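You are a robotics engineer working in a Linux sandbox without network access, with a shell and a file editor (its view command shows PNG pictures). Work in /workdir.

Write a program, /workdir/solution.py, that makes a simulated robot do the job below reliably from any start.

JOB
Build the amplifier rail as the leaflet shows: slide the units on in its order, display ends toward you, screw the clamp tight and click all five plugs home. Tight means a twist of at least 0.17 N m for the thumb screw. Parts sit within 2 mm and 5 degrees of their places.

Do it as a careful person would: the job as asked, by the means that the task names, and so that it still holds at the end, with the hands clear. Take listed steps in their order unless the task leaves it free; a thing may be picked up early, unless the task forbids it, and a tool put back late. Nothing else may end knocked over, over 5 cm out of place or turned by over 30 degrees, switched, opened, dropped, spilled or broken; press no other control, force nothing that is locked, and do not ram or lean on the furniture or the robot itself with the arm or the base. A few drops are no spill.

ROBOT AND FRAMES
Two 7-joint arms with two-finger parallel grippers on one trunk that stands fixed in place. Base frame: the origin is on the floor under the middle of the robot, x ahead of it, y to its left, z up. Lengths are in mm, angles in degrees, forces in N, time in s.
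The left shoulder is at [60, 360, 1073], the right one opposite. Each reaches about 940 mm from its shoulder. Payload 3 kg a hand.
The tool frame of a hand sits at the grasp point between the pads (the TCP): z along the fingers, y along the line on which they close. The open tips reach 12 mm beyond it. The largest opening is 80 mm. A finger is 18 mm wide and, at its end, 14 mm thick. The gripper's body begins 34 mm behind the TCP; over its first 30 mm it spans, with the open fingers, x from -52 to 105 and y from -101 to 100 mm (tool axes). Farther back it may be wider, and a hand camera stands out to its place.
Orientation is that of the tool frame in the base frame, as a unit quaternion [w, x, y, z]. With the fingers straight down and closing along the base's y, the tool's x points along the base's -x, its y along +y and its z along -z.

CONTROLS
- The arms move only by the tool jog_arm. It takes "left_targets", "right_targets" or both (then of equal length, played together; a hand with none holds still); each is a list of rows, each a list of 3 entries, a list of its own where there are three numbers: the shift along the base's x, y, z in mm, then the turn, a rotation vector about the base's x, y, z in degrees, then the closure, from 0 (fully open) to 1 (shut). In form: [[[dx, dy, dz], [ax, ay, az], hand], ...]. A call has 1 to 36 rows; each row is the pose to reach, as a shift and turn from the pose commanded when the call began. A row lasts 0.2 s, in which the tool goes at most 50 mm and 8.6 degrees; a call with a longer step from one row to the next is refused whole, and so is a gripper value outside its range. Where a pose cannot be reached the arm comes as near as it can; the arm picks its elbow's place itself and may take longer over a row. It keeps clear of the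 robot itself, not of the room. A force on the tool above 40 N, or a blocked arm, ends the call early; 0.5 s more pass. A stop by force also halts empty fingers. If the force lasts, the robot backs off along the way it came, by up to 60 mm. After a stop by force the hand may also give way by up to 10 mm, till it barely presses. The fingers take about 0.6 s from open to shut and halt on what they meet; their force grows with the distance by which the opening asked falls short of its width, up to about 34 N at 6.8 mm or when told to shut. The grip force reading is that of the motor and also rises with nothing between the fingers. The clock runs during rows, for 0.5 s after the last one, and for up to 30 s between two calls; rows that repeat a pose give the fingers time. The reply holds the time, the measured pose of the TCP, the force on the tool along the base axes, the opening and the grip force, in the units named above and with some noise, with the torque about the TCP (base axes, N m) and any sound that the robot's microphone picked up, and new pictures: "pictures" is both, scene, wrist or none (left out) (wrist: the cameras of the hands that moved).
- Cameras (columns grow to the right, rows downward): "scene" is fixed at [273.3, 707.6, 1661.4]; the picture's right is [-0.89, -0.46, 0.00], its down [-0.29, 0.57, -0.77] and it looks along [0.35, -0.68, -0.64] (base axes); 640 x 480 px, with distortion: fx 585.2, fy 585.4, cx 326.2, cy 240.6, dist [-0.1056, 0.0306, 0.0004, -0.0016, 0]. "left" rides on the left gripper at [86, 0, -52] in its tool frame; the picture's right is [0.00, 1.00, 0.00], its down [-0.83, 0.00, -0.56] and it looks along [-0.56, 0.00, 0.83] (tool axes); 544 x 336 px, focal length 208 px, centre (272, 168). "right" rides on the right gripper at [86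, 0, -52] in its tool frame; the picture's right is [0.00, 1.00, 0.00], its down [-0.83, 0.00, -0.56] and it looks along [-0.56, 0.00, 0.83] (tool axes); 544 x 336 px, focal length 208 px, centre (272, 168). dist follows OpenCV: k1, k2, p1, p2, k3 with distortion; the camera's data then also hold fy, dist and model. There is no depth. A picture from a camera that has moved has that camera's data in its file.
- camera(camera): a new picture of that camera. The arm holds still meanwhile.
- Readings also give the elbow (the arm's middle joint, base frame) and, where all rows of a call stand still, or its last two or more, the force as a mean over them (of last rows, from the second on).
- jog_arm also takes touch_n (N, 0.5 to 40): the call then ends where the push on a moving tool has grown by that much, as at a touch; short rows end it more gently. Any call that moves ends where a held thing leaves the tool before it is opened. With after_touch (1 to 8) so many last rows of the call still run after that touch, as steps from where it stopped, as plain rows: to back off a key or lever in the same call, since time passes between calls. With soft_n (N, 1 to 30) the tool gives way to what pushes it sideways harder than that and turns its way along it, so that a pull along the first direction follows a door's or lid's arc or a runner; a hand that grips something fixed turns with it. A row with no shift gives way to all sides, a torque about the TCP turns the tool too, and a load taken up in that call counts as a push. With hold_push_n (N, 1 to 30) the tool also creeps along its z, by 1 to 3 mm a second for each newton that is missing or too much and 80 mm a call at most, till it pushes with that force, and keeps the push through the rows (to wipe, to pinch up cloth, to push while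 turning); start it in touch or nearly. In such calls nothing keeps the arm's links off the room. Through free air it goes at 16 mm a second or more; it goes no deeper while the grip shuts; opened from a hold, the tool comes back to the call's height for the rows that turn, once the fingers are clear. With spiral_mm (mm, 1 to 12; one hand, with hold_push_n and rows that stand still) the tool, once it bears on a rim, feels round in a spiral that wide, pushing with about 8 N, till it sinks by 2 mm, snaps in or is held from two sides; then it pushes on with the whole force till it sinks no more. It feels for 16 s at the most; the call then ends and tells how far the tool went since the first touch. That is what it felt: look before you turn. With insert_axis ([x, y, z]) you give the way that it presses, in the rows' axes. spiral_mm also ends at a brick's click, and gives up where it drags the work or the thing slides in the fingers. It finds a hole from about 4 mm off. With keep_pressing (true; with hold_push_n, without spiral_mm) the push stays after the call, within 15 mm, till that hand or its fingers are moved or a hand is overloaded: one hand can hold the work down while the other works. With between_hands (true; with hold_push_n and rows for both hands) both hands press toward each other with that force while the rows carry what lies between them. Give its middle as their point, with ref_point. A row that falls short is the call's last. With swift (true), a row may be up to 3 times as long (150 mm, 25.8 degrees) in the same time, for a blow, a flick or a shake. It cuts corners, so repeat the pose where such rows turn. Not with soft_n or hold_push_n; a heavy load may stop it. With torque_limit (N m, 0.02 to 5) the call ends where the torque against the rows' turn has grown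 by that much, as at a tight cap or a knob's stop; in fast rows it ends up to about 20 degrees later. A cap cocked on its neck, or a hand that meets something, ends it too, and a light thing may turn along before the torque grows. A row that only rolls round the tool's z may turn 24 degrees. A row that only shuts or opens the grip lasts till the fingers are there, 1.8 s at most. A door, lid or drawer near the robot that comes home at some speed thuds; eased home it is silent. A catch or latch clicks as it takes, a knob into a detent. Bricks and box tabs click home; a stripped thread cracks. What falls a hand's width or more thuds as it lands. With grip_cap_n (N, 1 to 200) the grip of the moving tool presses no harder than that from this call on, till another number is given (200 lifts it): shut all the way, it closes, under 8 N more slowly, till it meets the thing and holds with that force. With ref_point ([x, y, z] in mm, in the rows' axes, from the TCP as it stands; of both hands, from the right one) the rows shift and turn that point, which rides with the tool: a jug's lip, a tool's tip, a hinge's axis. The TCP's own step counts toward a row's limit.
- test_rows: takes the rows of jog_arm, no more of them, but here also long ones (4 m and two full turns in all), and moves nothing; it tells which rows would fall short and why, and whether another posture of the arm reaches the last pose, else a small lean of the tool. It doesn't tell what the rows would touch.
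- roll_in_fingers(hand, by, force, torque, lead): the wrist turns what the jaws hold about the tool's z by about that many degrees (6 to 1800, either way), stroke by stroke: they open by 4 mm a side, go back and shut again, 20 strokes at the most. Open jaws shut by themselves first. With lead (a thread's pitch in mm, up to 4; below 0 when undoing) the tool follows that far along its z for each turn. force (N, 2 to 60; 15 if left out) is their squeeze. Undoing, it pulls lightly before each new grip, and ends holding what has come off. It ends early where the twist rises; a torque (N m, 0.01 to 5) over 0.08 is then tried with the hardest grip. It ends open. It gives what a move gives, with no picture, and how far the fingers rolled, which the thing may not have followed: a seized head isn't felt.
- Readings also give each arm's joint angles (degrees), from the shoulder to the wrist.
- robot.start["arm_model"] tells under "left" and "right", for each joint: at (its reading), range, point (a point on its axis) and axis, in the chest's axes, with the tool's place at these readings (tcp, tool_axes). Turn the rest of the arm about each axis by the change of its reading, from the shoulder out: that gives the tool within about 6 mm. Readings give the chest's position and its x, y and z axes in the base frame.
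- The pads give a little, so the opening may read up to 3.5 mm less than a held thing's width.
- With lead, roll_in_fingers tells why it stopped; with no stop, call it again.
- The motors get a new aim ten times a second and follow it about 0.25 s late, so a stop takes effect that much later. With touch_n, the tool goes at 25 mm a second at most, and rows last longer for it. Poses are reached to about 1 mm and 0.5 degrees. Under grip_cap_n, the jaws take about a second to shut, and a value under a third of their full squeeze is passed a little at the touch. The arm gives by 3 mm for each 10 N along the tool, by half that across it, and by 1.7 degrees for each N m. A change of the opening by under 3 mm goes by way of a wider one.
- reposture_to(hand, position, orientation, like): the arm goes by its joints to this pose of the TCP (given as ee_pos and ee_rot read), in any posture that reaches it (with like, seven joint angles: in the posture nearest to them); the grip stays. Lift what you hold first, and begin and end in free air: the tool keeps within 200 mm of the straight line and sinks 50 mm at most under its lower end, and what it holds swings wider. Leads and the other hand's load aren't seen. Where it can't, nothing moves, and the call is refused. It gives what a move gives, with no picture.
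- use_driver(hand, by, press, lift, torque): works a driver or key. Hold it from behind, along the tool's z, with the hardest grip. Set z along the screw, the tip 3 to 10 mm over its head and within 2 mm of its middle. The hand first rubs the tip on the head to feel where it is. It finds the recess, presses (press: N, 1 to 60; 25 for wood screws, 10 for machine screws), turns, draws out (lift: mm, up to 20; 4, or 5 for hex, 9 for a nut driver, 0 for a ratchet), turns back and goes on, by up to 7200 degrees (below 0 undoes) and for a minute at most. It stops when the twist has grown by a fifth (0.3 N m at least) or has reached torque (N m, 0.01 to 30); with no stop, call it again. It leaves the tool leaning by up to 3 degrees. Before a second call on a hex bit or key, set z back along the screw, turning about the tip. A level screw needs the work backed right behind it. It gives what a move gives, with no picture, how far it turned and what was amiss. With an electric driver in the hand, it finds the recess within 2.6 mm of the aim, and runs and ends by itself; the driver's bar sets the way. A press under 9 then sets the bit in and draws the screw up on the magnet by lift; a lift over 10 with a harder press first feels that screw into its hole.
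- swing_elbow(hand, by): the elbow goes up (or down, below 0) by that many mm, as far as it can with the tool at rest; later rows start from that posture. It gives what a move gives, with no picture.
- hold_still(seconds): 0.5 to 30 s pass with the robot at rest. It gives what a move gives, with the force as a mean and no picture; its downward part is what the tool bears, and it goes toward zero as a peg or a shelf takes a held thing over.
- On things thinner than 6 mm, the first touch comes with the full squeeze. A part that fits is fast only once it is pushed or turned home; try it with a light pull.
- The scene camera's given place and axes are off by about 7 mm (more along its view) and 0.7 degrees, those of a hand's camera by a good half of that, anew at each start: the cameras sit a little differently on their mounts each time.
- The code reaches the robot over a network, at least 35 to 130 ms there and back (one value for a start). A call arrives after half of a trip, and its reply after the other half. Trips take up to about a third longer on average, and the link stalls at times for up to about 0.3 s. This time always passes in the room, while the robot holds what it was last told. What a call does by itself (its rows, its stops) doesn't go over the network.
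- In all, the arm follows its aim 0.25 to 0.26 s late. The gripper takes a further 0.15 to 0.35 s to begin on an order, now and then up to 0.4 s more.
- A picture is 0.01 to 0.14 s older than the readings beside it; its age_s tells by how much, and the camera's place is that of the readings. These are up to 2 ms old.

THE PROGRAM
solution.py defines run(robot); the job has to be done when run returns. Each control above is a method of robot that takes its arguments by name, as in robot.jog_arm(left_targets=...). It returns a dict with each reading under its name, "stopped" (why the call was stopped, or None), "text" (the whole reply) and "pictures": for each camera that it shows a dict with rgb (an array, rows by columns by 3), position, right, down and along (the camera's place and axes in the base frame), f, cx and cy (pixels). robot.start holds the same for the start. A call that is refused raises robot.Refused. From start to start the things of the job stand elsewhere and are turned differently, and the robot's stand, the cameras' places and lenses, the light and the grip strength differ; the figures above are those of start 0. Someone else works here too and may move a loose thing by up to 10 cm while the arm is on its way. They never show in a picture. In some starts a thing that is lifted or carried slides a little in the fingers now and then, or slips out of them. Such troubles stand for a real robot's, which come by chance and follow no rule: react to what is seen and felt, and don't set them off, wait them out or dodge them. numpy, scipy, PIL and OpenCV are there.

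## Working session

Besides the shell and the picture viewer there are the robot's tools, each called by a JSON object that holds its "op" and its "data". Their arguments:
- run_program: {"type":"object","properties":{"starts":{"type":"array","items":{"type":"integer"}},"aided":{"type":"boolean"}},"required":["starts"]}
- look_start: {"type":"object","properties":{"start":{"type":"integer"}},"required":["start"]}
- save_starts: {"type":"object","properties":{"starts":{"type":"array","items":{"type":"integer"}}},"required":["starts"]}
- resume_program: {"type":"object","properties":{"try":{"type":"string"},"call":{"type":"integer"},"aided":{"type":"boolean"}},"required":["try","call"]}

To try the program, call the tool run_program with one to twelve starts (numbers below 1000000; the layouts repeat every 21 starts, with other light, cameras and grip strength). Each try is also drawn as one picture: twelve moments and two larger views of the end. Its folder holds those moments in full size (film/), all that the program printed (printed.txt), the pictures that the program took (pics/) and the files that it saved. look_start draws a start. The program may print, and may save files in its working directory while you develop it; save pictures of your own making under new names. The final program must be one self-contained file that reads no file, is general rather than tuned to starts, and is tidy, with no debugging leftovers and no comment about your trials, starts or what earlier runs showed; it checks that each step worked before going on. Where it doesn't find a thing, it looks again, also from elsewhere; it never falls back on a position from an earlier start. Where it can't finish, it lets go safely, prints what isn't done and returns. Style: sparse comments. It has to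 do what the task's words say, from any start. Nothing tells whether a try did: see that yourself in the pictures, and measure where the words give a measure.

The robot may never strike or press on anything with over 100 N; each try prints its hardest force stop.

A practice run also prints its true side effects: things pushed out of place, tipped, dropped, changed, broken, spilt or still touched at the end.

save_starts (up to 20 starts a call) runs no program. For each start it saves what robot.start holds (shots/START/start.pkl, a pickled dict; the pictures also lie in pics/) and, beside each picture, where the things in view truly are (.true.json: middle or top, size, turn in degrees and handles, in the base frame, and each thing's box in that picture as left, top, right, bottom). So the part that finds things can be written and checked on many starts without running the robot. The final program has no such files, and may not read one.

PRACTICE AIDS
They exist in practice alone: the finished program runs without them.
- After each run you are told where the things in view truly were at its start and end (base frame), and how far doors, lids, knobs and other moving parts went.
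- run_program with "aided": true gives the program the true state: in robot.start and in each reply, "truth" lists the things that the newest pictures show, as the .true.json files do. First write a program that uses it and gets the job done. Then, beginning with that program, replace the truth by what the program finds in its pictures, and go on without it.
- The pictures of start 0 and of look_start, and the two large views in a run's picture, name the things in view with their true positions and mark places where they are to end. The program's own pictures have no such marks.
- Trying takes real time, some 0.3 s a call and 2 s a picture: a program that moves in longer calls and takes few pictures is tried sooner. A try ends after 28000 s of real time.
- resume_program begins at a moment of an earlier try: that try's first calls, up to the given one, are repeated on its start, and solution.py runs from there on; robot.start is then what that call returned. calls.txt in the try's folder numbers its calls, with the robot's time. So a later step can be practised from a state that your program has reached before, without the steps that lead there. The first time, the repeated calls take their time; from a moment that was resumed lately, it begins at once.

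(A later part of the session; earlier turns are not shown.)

```bash
cd /workdir; cat src/a_base.py src/b_shapes.py src/c_fit.py
```

```text
"""Builds the amplifier rail: units, end clamp, thumb screw and plugs."""
import contextlib
import copy
import functools
import itertools
import time
from collections import Counter

import cv2
import numpy as np
from scipy import ndimage
from scipy.spatial.transform import Rotation

X, Y, Z = np.eye(3)


# ---------------------------------------------------------------- poses

def turn(axis, degrees):
    return Rotation.from_rotvec(np.asarray(axis, float) * degrees, degrees=True).as_matrix()


def rotvec(R):
    return Rotation.from_matrix(R).as_rotvec(degrees=True)


def unit(v):
    return v / np.linalg.norm(v, axis=-1, keepdims=True)


def heading(v):
    return float(np.degrees(np.arctan2(v[1], v[0])))


def angle(a, b):
    return float(np.degrees(np.arccos(np.clip(unit(a) @ unit(b), -1, 1))))


class Pose:
    def __init__(self, p=(0, 0, 0), R=np.eye(3)):
        self.p, self.R = np.array(p, float), np.array(R, float)

    def __mul__(self, other):
        return Pose(self(other.p), self.R @ other.R)

    def __call__(self, points):
        return np.asarray(points, float) @ self.R.T + self.p

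    def local(self, points):
        return (np.asarray(points, float) - self.p) @ self.R

    def inv(self):
        return Pose(-self.p @ self.R, self.R.T)

    def moved(self, shift):
        return Pose(self.p + shift, self.R)

    def apart(self, other):
        return np.linalg.norm(self.p - other.p), np.linalg.norm(rotvec(self.R @ other.R.T))


DOWN = np.diag([-1.0, 1.0, -1.0])


# ---------------------------------------------------------------- shapes

class Shape:
    """Boxes and round parts about z, with points along the edges that a picture shows."""

    def __init__(self, step=2.5):
        self.step, self.rounds, self.colours = step, [], []
        self.lo, self.hi, self.points, self.tangents = (np.zeros((0, 3)) for _ in range(4))

    def line(self, *corners):
        for a, b in zip(np.array(corners[:-1], float), np.array(corners[1:], float)):
            count = max(1, round(np.linalg.norm(b - a) / self.step))
            share = (np.arange(count)[:, None] + 1) / (count + 1)
            self.points = np.vstack([self.points, a + share * (b - a)])
            self.tangents = np.vstack([self.tangents, np.tile(unit(b - a), (count, 1))])
        return self

    def frame(self, x, y, z):
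        return self.line(*[(x[i], y[j], z) for i, j in ((0, 0), (1, 0), (1, 1), (0, 1), (0, 0))])

    def ring(self, radius, z, x=0.0, y=0.0):
        a = np.linspace(0, 2 * np.pi, max(8, round(6.3 * radius / self.step)), endpoint=False)
        c, s = np.cos(a), np.sin(a)
        self.points = np.vstack([self.points, np.c_[x + radius * c, y + radius * s, z + 0 * a]])
        self.tangents = np.vstack([self.tangents, np.c_[-s, c, 0 * a]])
        return self

    def solid(self, x, y, z, colour=None):
        self.lo = np.vstack([self.lo, [min(x), min(y), min(z)]])
        self.hi = np.vstack([self.hi, [max(x), max(y), max(z)]])
        self.colours.append(colour)
        return self

    def box(self, x, y, z, colour=None, floor=True):
        for i, j in itertools.product(x, y):
            self.line((i, j, z[0]), (i, j, z[1]))
        if floor:
            self.frame(x, y, z[0])
        return self.frame(x, y, z[1]).solid(x, y, z, colour)

    def patch(self, x, y, z):
        return self.frame(x, y, z).solid(x, y, (z - 1, z + 0.2), "hole")

    def round(self, radius, z, colour=None):
        self.rounds.append((radius, z))
        for a, b in ((0.94, 0.34), (0.71, 0.71), (0.34, 0.94)):
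            self.solid(span(2 * a * radius), span(2 * b * radius), z, colour)
        return self.ring(radius, z[0]).ring(radius, z[1])

    def depth(self, points):
        """How far the points lie outside the shape."""
        out = np.maximum(self.lo - points[:, None], points[:, None] - self.hi)
        return (np.linalg.norm(np.maximum(out, 0), axis=2) + np.minimum(out.max(2), 0)).min(1)

    def corners(self):
        return np.array([c for lo, hi in zip(self.lo, self.hi) for c in itertools.product(*zip(lo, hi))])

    def probes(self):
        return np.vstack([self.points, self.corners, (self.lo + self.hi) / 2])

    def middle(self):
        return (self.lo.min(0) + self.hi.max(0)) / 2

    def size(self):
        return self.hi.max(0) - self.lo.min(0)

    def radius(self):
        return np.linalg.norm(self.size) / 2

    def outline(self, eye):
        points, tangents = [self.points], [self.tangents]
        for radius, z in self.rounds:
            heights = np.arange(z[0] + 1, z[1], self.step / 2)
            spread = np.arccos(min(1.0, radius / (np.hypot(*eye[:2]) + 1e-9)))
            for a in np.arctan2(eye[1], eye[0]) + np.array([spread, -spread]):
                points.append(heights[:, None] * Z + [radius * np.cos(a), radius * np.sin(a), 0])
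                tangents.append(np.tile(Z, (len(heights), 1)))
        return np.vstack(points), np.vstack(tangents)


def span(width, middle=0.0):
    return middle - width / 2, middle + width / 2


def slack(mm, degrees, axes=np.eye(3), lever=(0, 0, 0)):
    """How firmly a fit keeps a pose, from its spreads along and about these axes at the end of the lever."""
    rows = np.block([[axes.T, np.radians(np.cross(lever, axes.T))], [np.zeros((3, 3)), axes.T]])
    rows /= np.r_[np.broadcast_to(mm, 3), np.broadcast_to(degrees, 3)][:, None]
    return rows.T @ rows


FLAT = slack([20, 20, 0.01], [0.01, 0.01, 30])
FREE = slack(10, 20)
MOUNT_SLACK = slack(3, 0.5)


class Thing:
    def __init__(self, name, shape, pose, give=FLAT):
        self.name, self.shape, self.pose, self.slack = name, shape, pose, give
        self.support = self.seen = self.score = 0
        self.trusted, self.stuck, self.doubts = False, False, 0

    @property
    def middle(self):
        return self.pose(self.shape.middle)

    @property
    def quality(self):
        return self.score + self.support

    def at(self, pose):
        return Thing(self.name, self.shape, pose, self.slack)


def gap(a, b, beyond=30.0):
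    """The distance between two things, where it is under the given one."""
    if b.shape.depth(b.pose.local(a.middle[None]))[0] - a.shape.radius > beyond:
        return beyond
    ab = b.pose.inv() * a.pose
    return min(b.shape.depth(ab(a.shape.probes)).min(), a.shape.depth(ab.local(b.shape.probes)).min())


def fingers(tool, opening):
    out = []
    for side in (1, -1):
        root = tool * Pose([0, side * opening / 2, 0], turn(Z, 90 - 90 * side))
        out += [Thing("finger", FINGER_TIP, root), Thing("finger", FINGER_STEM, root * STEM)]
    return out


FINGER_TIP = Shape(3).box(span(18), (0, 14.5), (-9, 12))
FINGER_STEM = Shape(4).box(span(22), (-5, 5), (-40, 0))
STEM = Pose([0, 11, -7], turn(X, 25))
HAND = (Shape(6).box(span(54), span(202), (-112, -35)).box((-53, -27), span(34), (-83, -46))
        .box((27, 92), span(26), (-105, -76)))
CAMERA = Shape(6).box(span(25), span(27), span(27))
CAMERA_PLACE = Pose([94.3, 0, -66.2], turn(Y, -34))
DOT = Shape().solid(span(1), span(1), span(1))


def slider(width, length, height, colour):
    """A body with the slot that runs on the rail."""
    x = span(width)
    shape = Shape(3).box(x, span(length), (0, height), colour, floor=False)
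    for k in (1, -1):
        end, hook = k * length / 2, k * 14.5
        shape.line((x[0], hook, 0), (x[0], end, 0), (x[1], end, 0), (x[1], hook, 0))
        shape.line((k * x[1], -17, SLOT), (k * x[1], 17, SLOT))
    return shape


def amplifier(colour):
    shape = slider(12, 72, 36, colour).patch(span(6.6), span(12.6, SOCKET), 36)
    return shape.frame(span(10), (-34, 6), 37.6).solid(span(10), (-34, 6), (36, 37.6), "display")


def end_unit():
    """It has no display, but the same seam as the others on the side of the sockets."""
    shape = slider(12, 72, 36, "black").line((-6, 11, SLOT), (-6, 11, 36), (6, 11, 36), (6, 11, SLOT))
    return shape.line((-6, 11, 26.5), (-6, 36, 26.5)).line((6, 11, 26.5), (6, 36, 26.5))


def plug(width, length, colour, screws):
    body = Shape(2).box(span(width), span(length), (TONGUE, 24), colour)
    for y in screws:
        body.ring(1.3, 24, 0, y)
    return body.box(span(width - 4), span(length - 6), (0, TONGUE), colour)


def rail_shape():
    shape = Shape(4).solid((-27, 179.8), span(96), (0, PLATE), "plate")
    shape.box((-11, 0), span(51.4), (PLATE, 46.3), "yellow", floor=False)
    for x in (-27, 179.8):
        shape.line((x, -40, PLATE), (x, 40, PLATE))
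    for k in (1, -1):
        shape.line((-19, k * 48, PLATE), (171.8, k * 48, PLATE))
        shape.line((0, k * 17.5, FLANGE), (120.4, k * 17.5, FLANGE), (127.7, k * 13.4, FLANGE))
        shape.line((0, k * 12, FLANGE), (120.4, k * 12, FLANGE))
        shape.solid((0, 120.4), (k * 12, k * 17.5), (FLANGE - 1, FLANGE), "steel")
        shape.solid((0, 165), (k * 12, k * 13.4), (PLATE, FLANGE), "steel")
        shape.ring(3.3, 9, -17.6, k * 39).ring(3.3, 9, 170.3, k * 39)
    shape.line((108, -30, PLATE), (116.5, -34.2, PLATE), (116.5, -25.8, PLATE), (108, -30, PLATE))
    return shape.ring(7.5, 20.2, BOSS).solid(span(13, BOSS), span(13), (PLATE, 20.2), "orange")


def leaflet_shape():
    shape = Shape(8).solid(span(420), (0, 25), (0, 300), "white")
    for x in (-210, -201, -100.5, 0, 100.5, 201, 210):
        shape.line((x, 0, 10), (x, 0, 185))
    for z in (1, 8, 95):
        shape.line((-205, 0, z), (205, 0, z))
    return shape


TABLE, PLATE, FLANGE, SLOT, SOCKET, TONGUE, BOSS = 740.0, 6.0, 21.0, 6.0, 23.0, 8.0, 93.6
SHAPES = {
    "rail": rail_shape(),
    "leaflet": leaflet_shape(),
    "board": Shape(4).box(span(136), span(110), (0, 26), "plate"),
    "gateway": slider(24, 72, 36, "grey").patch(span(8.6), span(18.6, SOCKET), 36),
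    **{f"{colour} amplifier": amplifier(colour) for colour in ("blue", "red", "yellow", "teal")},
    "end unit": end_unit(),
    "clamp": slider(18, 50, 20, "pale").ring(3.4, 20),
    "screw": Shape(2).round(12, (44, 58), "orange").round(6, (22, 44), "steel").round(3, (0, 22), "steel"),
    "green plug": plug(12, 24, "green", (-8, -4, 0, 4, 8)),
    "white plug": plug(10, 18, "pale", (-5, 0, 5)),
}
PARTS = [name for name in SHAPES if name not in ("rail", "leaflet", "board")] + ["white plug"] * 3
SLIDERS = {"gateway": 12.2, "blue amplifier": 30.3, "red amplifier": 42.4, "yellow amplifier": 54.4,
           "teal amplifier": 66.5, "end unit": 78.5, "clamp": 93.5}

# The bench, the walls around it and the room that the assembly takes, in the rail's frame.
LANE = (Shape(6).solid((0, 168), span(76), (PLATE + 1, 72)).solid((-4, 168), span(116), (27, 72))
        .solid((84, 168), span(96), (17, 27)))
BENCH = Shape().solid((-325, 603), (-220, 375), (-40, 0))
WALLS = (Shape().solid((613, 700), (-900, 450), (0, 1500)).solid((-900, 700), (375, 450), (0, 1500))
         .solid((491, 613), (-1200, -335), (0, 1500)))


# ---------------------------------------------------------------- fitting shapes to pictures

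def sample(image, uv):
    flat = uv.reshape(-1, 2).astype(np.float32)
    count = len(flat)
    flat = np.resize(flat, (max(1, -(-count // 1000)), 1000, 2))
    out = cv2.remap(image, flat, None, cv2.INTER_LINEAR, borderMode=cv2.BORDER_REPLICATE)
    return out.reshape(-1, *image.shape[2:])[:count].reshape(uv.shape[:-1] + image.shape[2:])


def hidden(points, eye, things):
    """Tells which points have one of the things between them and the eye."""
    out = np.zeros(len(points), bool)
    for thing in things:
        p, e = thing.pose.local(points), thing.pose.local(eye)
        d = (e - p)[:, None] + 1e-9
        t0, t1 = (thing.shape.lo + 0.12 - p[:, None]) / d, (thing.shape.hi - 0.12 - p[:, None]) / d
        enter, leave = np.minimum(t0, t1).max(2), np.maximum(t0, t1).min(2)
        out |= ((enter < leave) & (leave > 0) & (enter < 1)).any(1)
    return out


def camera_pose(picture):
    axes = np.array([picture["right"], picture["down"], picture["along"]]).T
    return Pose(picture["position"], Rotation.from_matrix(axes).as_matrix())


class View:
    """A hand camera's picture. The mount is that camera's shared correction."""

    def __init__(self, picture, mount, tool, opening):
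        self.given = camera_pose(picture)
        self.mount, self.f, self.tool = mount, picture["f"], tool
        self.centre = np.array([picture["cx"], picture["cy"]]) - 0.5
        self.rgb = picture["rgb"].astype(np.float32)
        self.size = np.array(self.rgb.shape[1::-1])
        self.smooth = cv2.GaussianBlur(self.rgb, (0, 0), 0.6)
        self.fingers = fingers(tool, opening)
        self.paints, self.on_bench, self.edges = np.zeros((len(COLOURS), *self.rgb.shape[:2]), np.uint8), True, {}
        self.free = np.pad(~self.covered(self.fingers, 4)[1:-1, 1:-1], 1)

    @property
    def camera(self):
        return self.given * Pose(self.mount[:3], turn(self.mount[3:], 1))

    def project(self, points):
        q = self.camera.local(points)
        return q[..., :2] / np.maximum(q[..., 2:], 1) * self.f + self.centre

    def inside(self, uv, margin=3):
        return ((uv > margin) & (uv < self.size - 1 - margin)).all(-1)

    def shows(self, points, things=()):
        uv = self.project(points)
        u, v = np.clip(uv + 0.5, 0, self.size - 1).astype(int).T
        return self.free[v, u] & ~hidden(points, self.camera.p, things)

    def ground(self):
        """Where each pixel's ray meets the height of the bench."""
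        camera, uv = self.camera, np.dstack(np.meshgrid(*map(np.arange, self.size)))
        ray = np.dstack([(uv - self.centre) / self.f, np.ones(uv.shape[:2])]) @ camera.R.T
        return camera.p + ray * (TABLE - camera.p[2]) / np.minimum(ray[..., 2:], -0.02)

    def covered(self, things, border):
        mask = np.zeros(self.rgb.shape[:2], np.uint8)
        for thing in things:
            for corners in thing.pose(thing.shape.corners).reshape(-1, 8, 3):
                points = np.linspace(corners[:, None], corners[None], 20).reshape(-1, 3)
                uv = self.project(points[self.camera.local(points)[:, 2] > 5])
                if len(uv):
                    cv2.fillConvexPoly(mask, cv2.convexHull(np.round(uv).astype(np.int32)), 1)
        return cv2.dilate(mask, None, iterations=border) > 0


def edge_points(thing, view, others):
    """The thing's edge points that the view shows: in space, in the picture, and their normals there."""
    eye = view.camera.p
    points, tangents = thing.shape.outline(thing.pose.local(eye))
    points, tangents = thing.pose(points), tangents @ thing.pose.R.T
    uv = view.project(points)
    keep = view.inside(uv, 4)
    keep[keep] = ~hidden(points[keep], eye, [thing] + [o for o in others if o is not thing] + view.fingers)
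    points, uv = points[keep], uv[keep]
    step = view.project(points + 0.1 * tangents[keep]) - uv + 1e-9
    scale = np.linalg.norm(step, axis=1) * np.linalg.norm(points - eye, axis=1) / (0.1 * view.f)
    keep = scale > 0.2
    return points[keep], uv[keep], unit(step[keep]) @ [[0, 1], [-1, 0]]


def find_edges(view, uv, normal, reach):
    """Offsets along the normals to the picture's nearest clear edges, and their clearness."""
    steps = np.arange(-reach - 1.5, reach + 1.6, 0.5)
    line = uv[:, None] + steps[:, None] * normal[:, None]
    side = (normal @ [[0, 1], [-1, 0]])[:, None]
    profile = sum(sample(view.smooth, line + k * side) for k in (-1, 0, 1)) / 3
    slope = np.linalg.norm(profile[:, 2:] - profile[:, :-2], axis=2)
    before, here, after = slope[:, :-2], slope[:, 1:-1], slope[:, 2:]
    strength = here / (here + 2 + 0.025 * profile.mean((1, 2))[:, None])
    merit = strength * ((here >= before) & (here > after)) * np.exp(-0.5 * (steps[2:-2] / reach) ** 2)
    pick = np.arange(len(uv)), merit.argmax(1)
    bend = np.minimum(before[pick] - 2 * here[pick] + after[pick], -1e-6)
    offset = steps[2:-2][pick[1]] + 0.25 * np.clip((before[pick] - after[pick]) / bend, -1, 1)
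    return offset, np.clip(1.6 * strength[pick] - 0.45, 0, 1) * (merit[pick] > 0)


def fit(things, views, others=(), reaches=(4, 3, 2, 2, 1.5, 1.5), mounts=()):
    """Moves the things, as far as their slack lets them, and the mounts till the edges agree."""
    size = 6 * (len(things) + len(mounts))
    gone = np.zeros(size)
    gone[6 * len(things):] = np.ravel(mounts)
    prior = np.zeros((size, size))
    for i, slack in enumerate([t.slack for t in things] + [MOUNT_SLACK] * len(mounts)):
        prior[6 * i:6 * i + 6, 6 * i:6 * i + 6] = slack
    others = list(others) + list(things)
    for reach in reaches:
        rows, offsets, weights = [], [], []
        for i, thing in enumerate(things):
            agree = seen = 0
            for view in views:
                points, uv, normal = edge_points(thing, view, others)
                if len(points) < 5:
                    continue
                offset, weight = find_edges(view, uv, normal, reach)
                camera = view.camera
                q = camera.local(points)
                by_q = np.c_[normal, -(normal * q[:, :2]).sum(1) / q[:, 2]] * view.f / q[:, 2:]
                by_p = by_q @ camera.R.T
                row = np.zeros((len(q), size))
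                row[:, 6 * i:6 * i + 6] = np.c_[by_p, np.radians(np.cross(points - thing.pose.p, by_p))]
                for j, mount in enumerate(mounts, len(things)):
                    if mount is view.mount:
                        row[:, 6 * j:6 * j + 6] = -np.c_[by_q, np.radians(np.cross(q, by_q))]
                rows.append(row), offsets.append(offset), weights.append(weight)
                agree += (weight * np.exp(-(offset / 0.8) ** 2)).sum()
                seen += len(q)
            thing.support, thing.seen = agree / (seen + 5), seen
        if not rows:
            return
        J, offset, weight = np.vstack(rows), np.concatenate(offsets), np.concatenate(weights)
        step = np.zeros(size)
        for _ in range(5):
            w = weight / (1 + ((offset - J @ step) / (0.4 * reach)) ** 2) ** 2
            step = np.linalg.solve(J.T @ (J * w[:, None]) + prior, J.T @ (w * offset) - prior @ gone)
        gone += step
        for i, thing in enumerate(things):
            s = step[6 * i:6 * i + 6]
            thing.pose = Pose(thing.pose.p + s[:3], turn(s[3:], 1) @ thing.pose.R)
        for j, mount in enumerate(mounts, len(things)):
            mount += step[6 * j:6 * j + 6]
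```

```bash
cd /workdir; cat src/d_find.py
```

```text
# ---------------------------------------------------------------- finding things

# Brightness, red tint and green tint against the bare table (logarithms), and their spreads.
PAINTS = {
    "table": ((0, 0, 0), (0.08, 0.018, 0.014)),
    "shade": ((-0.3, 0, 0), (0.25, 0.025, 0.018)),
    "white": ((0.27, 0.03, 0.005), (0.13, 0.022, 0.016)),
    "beige": ((0, 0.085, 0.013), (0.3, 0.024, 0.016)),
    "grey": ((-0.25, -0.058, -0.007), (0.22, 0.02, 0.016)),
    "steel": ((-0.25, -0.12, -0.005), (0.35, 0.045, 0.02)),
    "plate": ((-0.85, -0.075, -0.012), (0.3, 0.03, 0.022)),
    "black": ((-1.25, 0, 0), (0.27, 0.035, 0.025)),
    "blue": ((-0.65, -1.05, -0.04), (0.35, 0.3, 0.09)),
    "red": ((-0.85, 1.05, -0.5), (0.35, 0.3, 0.11)),
    "yellow": ((-0.4, 1.3, 0.48), (0.35, 0.35, 0.14)),
    "teal": ((-0.6, -0.85, 0.42), (0.35, 0.25, 0.13)),
    "green": ((-0.6, -0.2, 0.55), (0.35, 0.13, 0.18)),
    "orange": ((-0.4, 1.3, -0.05), (0.35, 0.35, 0.12)),
}
COLOURS = list(PAINTS) + ["display", "hole", "pale"]


def blur(image, sigma):
    return cv2.GaussianBlur(np.asarray(image, np.float32), (0, 0), sigma)


def paint(view, bare):
    """Tells for each pixel how likely each colour is, given pixels of the bare table."""
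    def tints(sigma):
        return np.log(blur(view.rgb, sigma) + 4) @ np.float32([[1 / 3, 1, -0.5], [1 / 3, 0, 1], [1 / 3, -1, -0.5]])

    seen = np.dstack([tints(0.7)[..., :1], tints(1.3)[..., 1:]])
    seen -= np.median(sample(seen, bare), 0)
    for limits in ((0.45, 0.05, 0.03), (0.15, 0.035, 0.025)):
        plain = (np.abs(seen) < limits).all(2)[::2, ::2, None]
        drift = blur(seen[::2, ::2] * plain, 9) / (blur(plain, 9)[..., None] + 0.03)
        seen -= cv2.resize(drift, tuple(view.size))
    odds = np.array([np.exp(-0.5 * (((seen - np.float32(mean)) / np.float32(spread)) ** 2).sum(2)) / np.prod(spread) ** 0.5
                     for mean, spread in PAINTS.values()], np.float32)
    odds /= odds.sum(0) + 0.05
    dark = np.clip(-2 * seen[..., 0] - 1, 0, 1)
    dull = np.clip(2.2 - 2.5 * np.hypot(seen[..., 1], seen[..., 2]), 0, 1)
    view.paints = (255 * np.concatenate([odds, [dark * dull, dark, odds[2] + odds[3]]])).astype(np.uint8)


def edge_maps(view, reach):
    """The clearness of the edges within reach of each pixel, for eight directions."""
    if reach not in view.edges:
        dx, dy = (cv2.Sobel(view.smooth, cv2.CV_32F, *order, scale=0.125) for order in ((1, 0), (0, 1)))
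        xx, yy, xy = (dx * dx).sum(2), (dy * dy).sum(2), (dx * dy).sum(2)
        slope, across = np.sqrt(xx + yy), np.arctan2(2 * xy, xx - yy)
        clear = np.clip(1.6 * slope / (slope + 2 + 0.025 * view.smooth.mean(2)) - 0.45, 0, 1)
        clear *= np.clip(slope / (cv2.dilate(slope, np.ones((3, 3))) + 1e-6), 0, 1) ** 2
        disc = cv2.getStructuringElement(cv2.MORPH_ELLIPSE, (2 * reach - 1,) * 2)
        maps = [blur(cv2.dilate(clear * np.maximum(-np.cos(across - k * np.pi / 4), 0) ** 2, disc), 0.6 * reach)
                for k in range(8)]
        view.edges[reach] = (255 * np.array(maps)).astype(np.uint8)
    return view.edges[reach]


class Looks:
    """Points on a shape's edges, on its skin and just around it, with the directions they show from."""
    WAYS = np.float32(Rotation.random(400, 0).apply(Z))

    def __init__(self, shape):
        chance, body = np.random.default_rng(0), [Thing("", shape, Pose())]
        edges = chance.permutation(len(shape.points))[:110]
        skin, colours, area = [], [], shape.size @ np.roll(shape.size, 1)
        for lo, hi, colour in zip(shape.lo, shape.hi, shape.colours):
            for axis, level in [(a, side[a]) for a in range(3) for side in (lo, hi)]:
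                count = round((150 if colour in ("hole", "display") else 60) * np.delete(hi - lo, axis).prod() / area)
                spots = lo + (hi - lo) * chance.uniform(0.15, 0.85, (count, 3))
                spots[:, axis] = level
                skin += list(spots)
                colours += [COLOURS.index(colour)] * count
        halo = shape.middle + (shape.size + 9) * chance.uniform(-0.5, 0.5, (3000, 3))
        halo = halo[np.abs(shape.depth(halo) - 3.8) < 1][:90]
        self.tangents, self.edges, self.skin = np.float32(shape.tangents[edges]), len(edges), len(edges) + len(skin)
        self.colours = np.int32([0] * len(edges) + colours + [COLOURS.index(shape.colours[0])] * len(halo))
        points = np.vstack([shape.points[edges], skin, halo])
        self.shown = np.array([~hidden(points, shape.middle + 1e4 * way, body) for way in self.WAYS])
        self.shown[:, self.skin:] &= [~hidden(halo, shape.middle - 1e4 * way, body) for way in self.WAYS]
        self.points = np.float32(points - shape.middle)

    def score(self, turns, middles, views, reach, every=1):
        """How well each of the poses explains the pictures."""
        sums, counts = np.zeros((2, 3, len(turns)))
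        n, skin = -(-self.edges // every), -(-self.skin // every)
        points, tangents, colours = self.points[::every].T, self.tangents[::every].T, self.colours[::every][n:]
        for view in views:
            camera, (width, height) = view.camera, view.size
            R, p = np.float32(camera.R.T @ turns), np.float32(camera.local(middles))
            (x, y, z), (dx, dy, dz) = ((R.transpose(1, 0, 2).reshape(-1, 3) @ a).reshape(3, len(R), -1) for a in (points, tangents))
            z = np.maximum(z + p[:, 2:], 1)
            x, y = (x + p[:, :1]) / z, (y + p[:, 1:2]) / z
            u, v = (np.clip(a * view.f + c + 0.5, 0, top - 1).astype(np.int32) for a, c, top in zip((x, y), view.centre.tolist(), view.size.tolist()))
            pixel = v * width + u
            shown = self.shown[(np.einsum("ni,nij->nj", -p, R) @ self.WAYS.T).argmax(1), ::every] & view.free.take(pixel)
            way = np.rint(np.arctan2(dy - y[:, :n] * dz, dx - x[:, :n] * dz) * (8 / np.pi)).astype(np.int32) & 7
            found = np.hstack([edge_maps(view, reach).take(way * width * height + pixel[:, :n]),
                               view.paints.take(colours * width * height + pixel[:, n:])])
            sums += np.add.reduceat(found * shown, [0, n, skin], 1, np.int32).T
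            counts += np.add.reduceat(shown, [0, n, skin], 1, np.int32).T
        return [1, 0.6, -0.6] @ (sums / (counts + 6 / every)) / 255


looks = functools.cache(Looks)


def rate(thing, views):
    thing.score = looks(thing.shape).score(thing.pose.R[None], thing.middle[None], views, 1)[0]
    return thing.quality


def calibrate(thing, views):
    """Finds how the camera sits on its mount, from pictures of one level thing from several sides."""
    chance, best, mount = np.random.default_rng(0), np.zeros((1, 6)), views[0].mount
    mount[:] = 0
    for reach, scale in ((3, 1), (3, 0.7), (3, 0.5), (2, 0.3), (2, 0.2), (1, 0.1)):
        tries = chance.choice(best, 1500) + chance.normal(0, scale, (1500, 6)) * (10, 10, 1.2, 4, 4, 4)
        turns, middles = turn(tries[:, 2:3] * Z, 1) @ thing.pose.R, thing.middle + tries[:, :2] @ [X, Y]
        scores = sum(looks(thing.shape).score(turns, middles - tries[:, 3:] @ v.camera.R.T, [v], reach) for v in views)
        best = tries[np.argsort(-scores)[:30]]
    i = scores.argmax()
    thing.pose, mount[:3] = Pose(middles[i] - turns[i] @ thing.shape.middle, turns[i]), tries[i, 3:]
    fit([thing], views, reaches=(3, 2, 2, 1.5, 1.5, 1.5), mounts=[mount])
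    return rate(thing, views)


def rests(name):
    """The turns in which a thing can lie on a level surface."""
    if name == "screw":
        return [turn(Y, 78.6), turn(Y, 180)]
    if name in ("rail", "board", "leaflet"):
        return [turn(X, -30 * (name == "leaflet"))]
    return [turn(X, a) for a in (0, 90, 180, 270)] + [turn(Y, a) for a in (90, 270)]


def drop(shape, R):
    """The height of a shape's middle above the surface that it rests on."""
    return -((shape.points - shape.middle) @ R[2]).min() if shape.size.max() < 200 else R[2] @ shape.middle


def grid(*axes):
    return np.stack(np.meshgrid(*axes, indexing="ij"), -1).reshape(-1, len(axes))


def floor(points, things):
    """The height of whatever lies under the points."""
    top = np.full(len(points), TABLE)
    for thing in things:
        if thing.pose.R[2, 2] > 0.99:
            p = thing.pose.local(points)[:, None, :2]
            over = ((p > thing.shape.lo[:, :2]) & (p < thing.shape.hi[:, :2])).all(2)
            top = np.maximum(top, (over * (thing.pose.p[2] + thing.shape.hi[:, 2])).max(1))
    return top


def best_views(point, views, others, count=5):
    views = [v for v in views if v.inside(v.project(point), 10) and v.shows(point[None], others)[0]]
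    return sorted(views, key=lambda v: np.linalg.norm(v.camera.p - point))[:count]


def search(name, turns, middles, views, others, loose=False, spread=4.0):
    """Improves the most likely of these poses at random, then fits the best ones."""
    shape, chance = SHAPES[name], np.random.default_rng(0)
    score, found = looks(shape).score, []
    free = np.array([1, 1, loose]), np.array([loose, loose, 1])
    scores = np.concatenate([score(turns[i:i + 800], middles[i:i + 800], views, 3, 2) for i in range(0, len(turns), 800)])
    for keep, reach, scale in ((60, 3, 1), (40, 3, 0.7), (24, 2, 0.5), (16, 2, 0.3), (10, 1, 0.2), (8, 1, 0.12)):
        pick, tries = np.argsort(-scores)[:keep], 40 if loose else 14
        steps = chance.normal(0, spread * scale, (2, len(pick), tries, 3)) * (np.arange(tries) > 0)[:, None]
        middles = middles[pick, None] + steps[0] * free[0]
        twist = (steps[1] * free[1] * 100 / shape.size.max()).reshape(-1, 3)
        turns = turn(twist, 1).reshape(len(pick), tries, 3, 3) @ turns[pick, None]
        scores = score(turns.reshape(-1, 3, 3), middles.reshape(-1, 3), views, reach).reshape(len(pick), tries)
        pick = np.arange(len(pick)), scores.argmax(1)
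        turns, middles, scores = turns[pick], middles[pick], scores[pick]
    for i in np.argsort(-scores)[:3]:
        found.append(Thing(name, shape, Pose(middles[i] - turns[i] @ shape.middle, turns[i]), FREE if loose else FLAT))
        fit(found[-1:], views, others, (2, 1.5, 1.5))
        rate(found[-1], views)
    return max(found, key=lambda thing: thing.quality)


def seam(thing, views):
    """How much more clearly the end unit's seam shows where this pose has it than on the other side."""
    lines = np.zeros(2)
    for view in views if thing.name == "end unit" else ():
        eye = thing.pose.local(view.camera.p)
        face, strips = [6 * np.sign(eye[0])], np.arange(-3, 3.1, 0.25)[:, None]
        upright = grid(face, [11], np.arange(9, 34, 0.7))[:, None] + strips * Y
        level = grid(face, np.arange(13, 29, 0.7), [26.5])[:, None] + strips * Z
        both = thing.pose(np.vstack([upright, level]) * np.reshape([1, 1, 1, 1, -1, 1], (2, 1, 1, 3)))
        if abs(unit(eye)[0]) > 0.45 and view.shows(both[:, :, 12].reshape(-1, 3)).all():
            grey = np.log(sample(view.rgb, view.project(both)).mean(3) + 4)
            lines += np.median(np.abs(2 * grey[..., 4:-4] - grey[..., :-8] - grey[..., 8:]).max(2), 1)
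    return np.clip(np.log((lines[0] + 0.01) / (lines[1] + 0.01)), -1, 1)


def best_twin(thing, views, others, lead=0.0):
    """The best of the half turns that leave a thing's outline nearly the same; upright, if in doubt."""
    if thing.name == "screw":
        axis = thing.pose.R[:, 2]
        level = unit(np.cross(Z, axis) + 1e-6 * np.cross(X, axis))
        thing.pose.R = np.array([np.cross(level, axis), level, axis]).T
    if thing.name not in PARTS or thing.name == "screw":
        return thing
    middle = Pose(thing.shape.middle)
    twins = [thing.at(thing.pose * middle * Pose(R=turn(axis, 180)) * middle.inv()) for axis in (X, Y, Z)]
    for twin in twins:
        fit([twin], views, others, (2, 1.5, 1.5))
        rate(twin, views)
    return max([thing] + twins, key=lambda twin: merit(twin, others) + 0.15 * seam(twin, views) + lead * (twin is thing))


def clearance(thing, others):
    """How far the thing is from all that could bear it."""
    gaps = [gap(thing, other) for other in others if other.name != "leaflet"]
    return min(gaps + [thing.pose(thing.shape.points)[:, 2].min() - TABLE])


def merit(thing, others):
    """The thing's quality, less what speaks against its pose: hovering, sinking in, lying upside down."""
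    return thing.quality - 0.06 * np.clip(abs(clearance(thing, others)) - 1.2, 0, 5) + 0.04 * thing.pose.R[2, 2]


def search_at(name, spot, views, others):
    """The thing whose coloured body is near that spot, lying flat unless a tilt explains the pictures better."""
    shape, small, chance = SHAPES[name], name in PARTS, np.random.default_rng(0)
    views = best_views(spot, views, others)
    if len(views) < 2:
        return None
    extent = (shape.hi[0] - shape.lo[0]).max()
    steps = np.linspace(-1, 1, 5) * (3 + extent / 7) if small else np.linspace(-1, 1, 15) * extent / 3.5
    spots, body = spot + grid(steps, steps, [0]), (shape.lo[0] + shape.hi[0]) / 2 - shape.middle
    spots[:, 2] = floor(spots, others)
    level = np.array([turn(Z, a) @ R for R in rests(name) for a in range(0, 360, 15 if small else 6)])
    middles = np.vstack([spots - R @ body * [1, 1, 0] + drop(shape, R) * Z for R in level])
    found = [best_twin(search(name, np.repeat(level, len(spots), 0), middles, views, others), views, others)]
    if small and merit(found[0], others) < CERTAIN and any(gap(found[0], o) < 10 for o in others):
        near_level = turn(chance.normal(0, 8, (5000, 3)), 1) @ chance.choice(level[:24], 5000)
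        for turns in (near_level, Rotation.random(12000, 0).as_matrix()):
            middles = spot + chance.normal(0, steps[-1] / 2, (len(turns), 3)) - turns @ body
            found.append(best_twin(search(name, turns, middles, views, others, loose=True), views, others))
    return max(found, key=lambda thing: merit(thing, others) + 0.08 * (thing.slack is FLAT))


def spots_for(name, views, area, others):
    """The places in the area where most views agree on the thing's colour, best first."""
    shape = SHAPES[name]
    axes = [np.arange(*limits, 4.0) for limits in area] + [TABLE + np.array([6, 15, 24, 33, 45, 58])]
    spots = grid(*axes)
    total, weights = np.zeros(len(spots)), np.full(len(spots), 0.3)
    for view in views:
        u, v = np.clip(view.project(spots) + 0.5, 0, view.size - 1).astype(int).T
        alike = view.covered([o for o in others if o.name in ALIKE.get(name, ()) + ("leaflet",)], 2)
        likely = view.paints[COLOURS.index(shape.colours[0])] * (view.on_bench & ~alike)
        weight = view.free[v, u] * (200 / np.linalg.norm(spots - view.camera.p, axis=1)) ** 2
        total += weight * likely[v, u] / 255
        weights += weight
    votes = (total / weights).reshape([len(a) for a in axes])
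    smooth = blur(votes.max(2) ** 2, (shape.hi[0] - shape.lo[0]).max() / 24)
    peaks = sorted(np.argwhere((smooth == ndimage.maximum_filter(smooth, 7)) & (smooth > 0.01)), key=lambda ij: -smooth[tuple(ij)])
    spots = [spots.reshape(*votes.shape, 3)[i, j, votes[i, j].argmax()] for i, j in peaks]
    return [spot for spot in spots if all(o.shape.depth(o.pose.local([spot]))[0] > 1 for o in others)]


def possible(thing, others):
    """Tells whether the thing neither hovers nor lies inside others."""
    points = thing.pose(thing.shape.probes)
    sunk = np.any([other.shape.depth(other.pose.local(points)) < -1 for other in others], 0).mean()
    inside = [other.shape.depth(other.pose.local([thing.middle]))[0] < 2.5 for other in others if other.name != "rail"]
    return -7 < clearance(thing, others) < 5 and sunk < 0.25 and not any(inside)


def find(name, views, area, others):
    best = None
    for spot in spots_for(name, views, area, others)[:4]:
        thing = search_at(name, spot, views, others)
        if not thing or not possible(thing, others):
            continue
        if thing.quality > max(best.quality if best else 0, PLAUSIBLE + 0.15 * (thing.slack is FREE)):
            best = thing
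            if best.quality > CERTAIN:
                break
    return best


def find_held(part, tool, view, others):
    """The part as it sits between the pads now. It is likelier to have sunk than to have turned or gone sideways."""
    axes = pad_axes(tool.R)
    slides = grid(np.arange(-6, 7, 2), np.arange(-24, 3, 1.5), np.arange(-21, 22, 3))
    turns = turn(slides[:, 2:] * axes[:, 1], 1)
    middles = tool.p + turns @ (part.middle - tool.p) + slides[:, :2] @ axes[:, [0, 2]].T
    turns = turns @ part.pose.R
    i = (looks(part.shape).score(turns, middles, [view], 2) - np.abs(slides) @ [0.01, 0.003, 0.004]).argmax()
    starts = [(part.pose.moved(-sunk * axes[:, 2]), 0.1) for sunk in (0, 2, 4, 7, 10)]
    starts += [(part.pose, 3), (Pose(middles[i] - turns[i] @ part.shape.middle, turns[i]), 1)]
    guesses = [Thing(part.name, part.shape, pose, slack([mm, 1, 2], [0.5, 5, 0.5], axes, tool.p - pose.p))
               for pose, mm in starts]
    for guess in guesses:
        fit([guess], [view], others)

    def worth(guess):
        change = guess.pose * part.pose.inv()
        along, _, up = np.abs((change(tool.p) - tool.p) @ axes)
        shown = min(1, guess.seen / (guesses[0].seen + 1))
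        return guess.support * shown ** 0.5 - min(0.1 * along, 0.12) - 0.004 * up - 0.006 * change.apart(Pose())[1]

    return max(guesses, key=worth)


def find_leaflet(rail, views):
    """Its panels repeat and its edge is a double line, so shifted fits are weighed against each other."""
    shape, R = SHAPES["leaflet"], rail.pose.R @ rests("leaflet")[0]

    def whiteness(leaflet):
        points, white = leaflet.pose(grid(np.arange(-200, 201, 8), [0], np.arange(3, 60, 5))), COLOURS.index("white")
        paper = [sample(view.paints[white], view.project(points))[view.shows(points, [rail])] for view in views]
        return np.concatenate(paper + [[0]]).mean() / 255

    def shifted(leaflet, xs, ys, yaws):
        out, pose = [], leaflet.pose
        for x, y, yaw in grid(xs, ys, yaws):
            out.append(leaflet.at(Pose(pose(x * X) + y * rail.pose.R[:, 1], turn(Z, yaw) @ pose.R)))
            fit(out[-1:], views, [rail], (3, 2, 1.5, 1.5))
        return out

    middles = rail.pose(grid(np.arange(-100, 260, 8), np.arange(140, 330, 6), [drop(shape, R)]))
    turns = [turn(Z, a) @ R for a in np.arange(-15, 16, 2.5)]
    near = sorted(views, key=lambda v: -v.shows(rail.pose(grid(np.arange(-150, 300, 20), [170], [30, 60]))).sum())[:5]
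    best = search("leaflet", np.repeat(turns, len(middles), 0), np.tile(middles, (len(turns), 1)), near, [rail])
    for _ in range(2):
        best = max(shifted(best, 100.5 * np.arange(-2, 3), [0], [0]), key=lambda thing: thing.support + whiteness(thing))
        for shifts in (([0], range(-12, 13, 4), (-2, 0, 2)), (range(-20, 21, 5), [0], [0]), ([0], (-8, 0, 8), (-1, 0, 1))):
            best = max(shifted(best, *shifts), key=lambda thing: thing.support)
    return best


ALIKE = {"board": ("rail",), "end unit": ("board",), "gateway": ("board",), "white plug": ("clamp", "white plug")}
CERTAIN, CLEAR, PLAUSIBLE = 1.25, 1.0, 0.7
```

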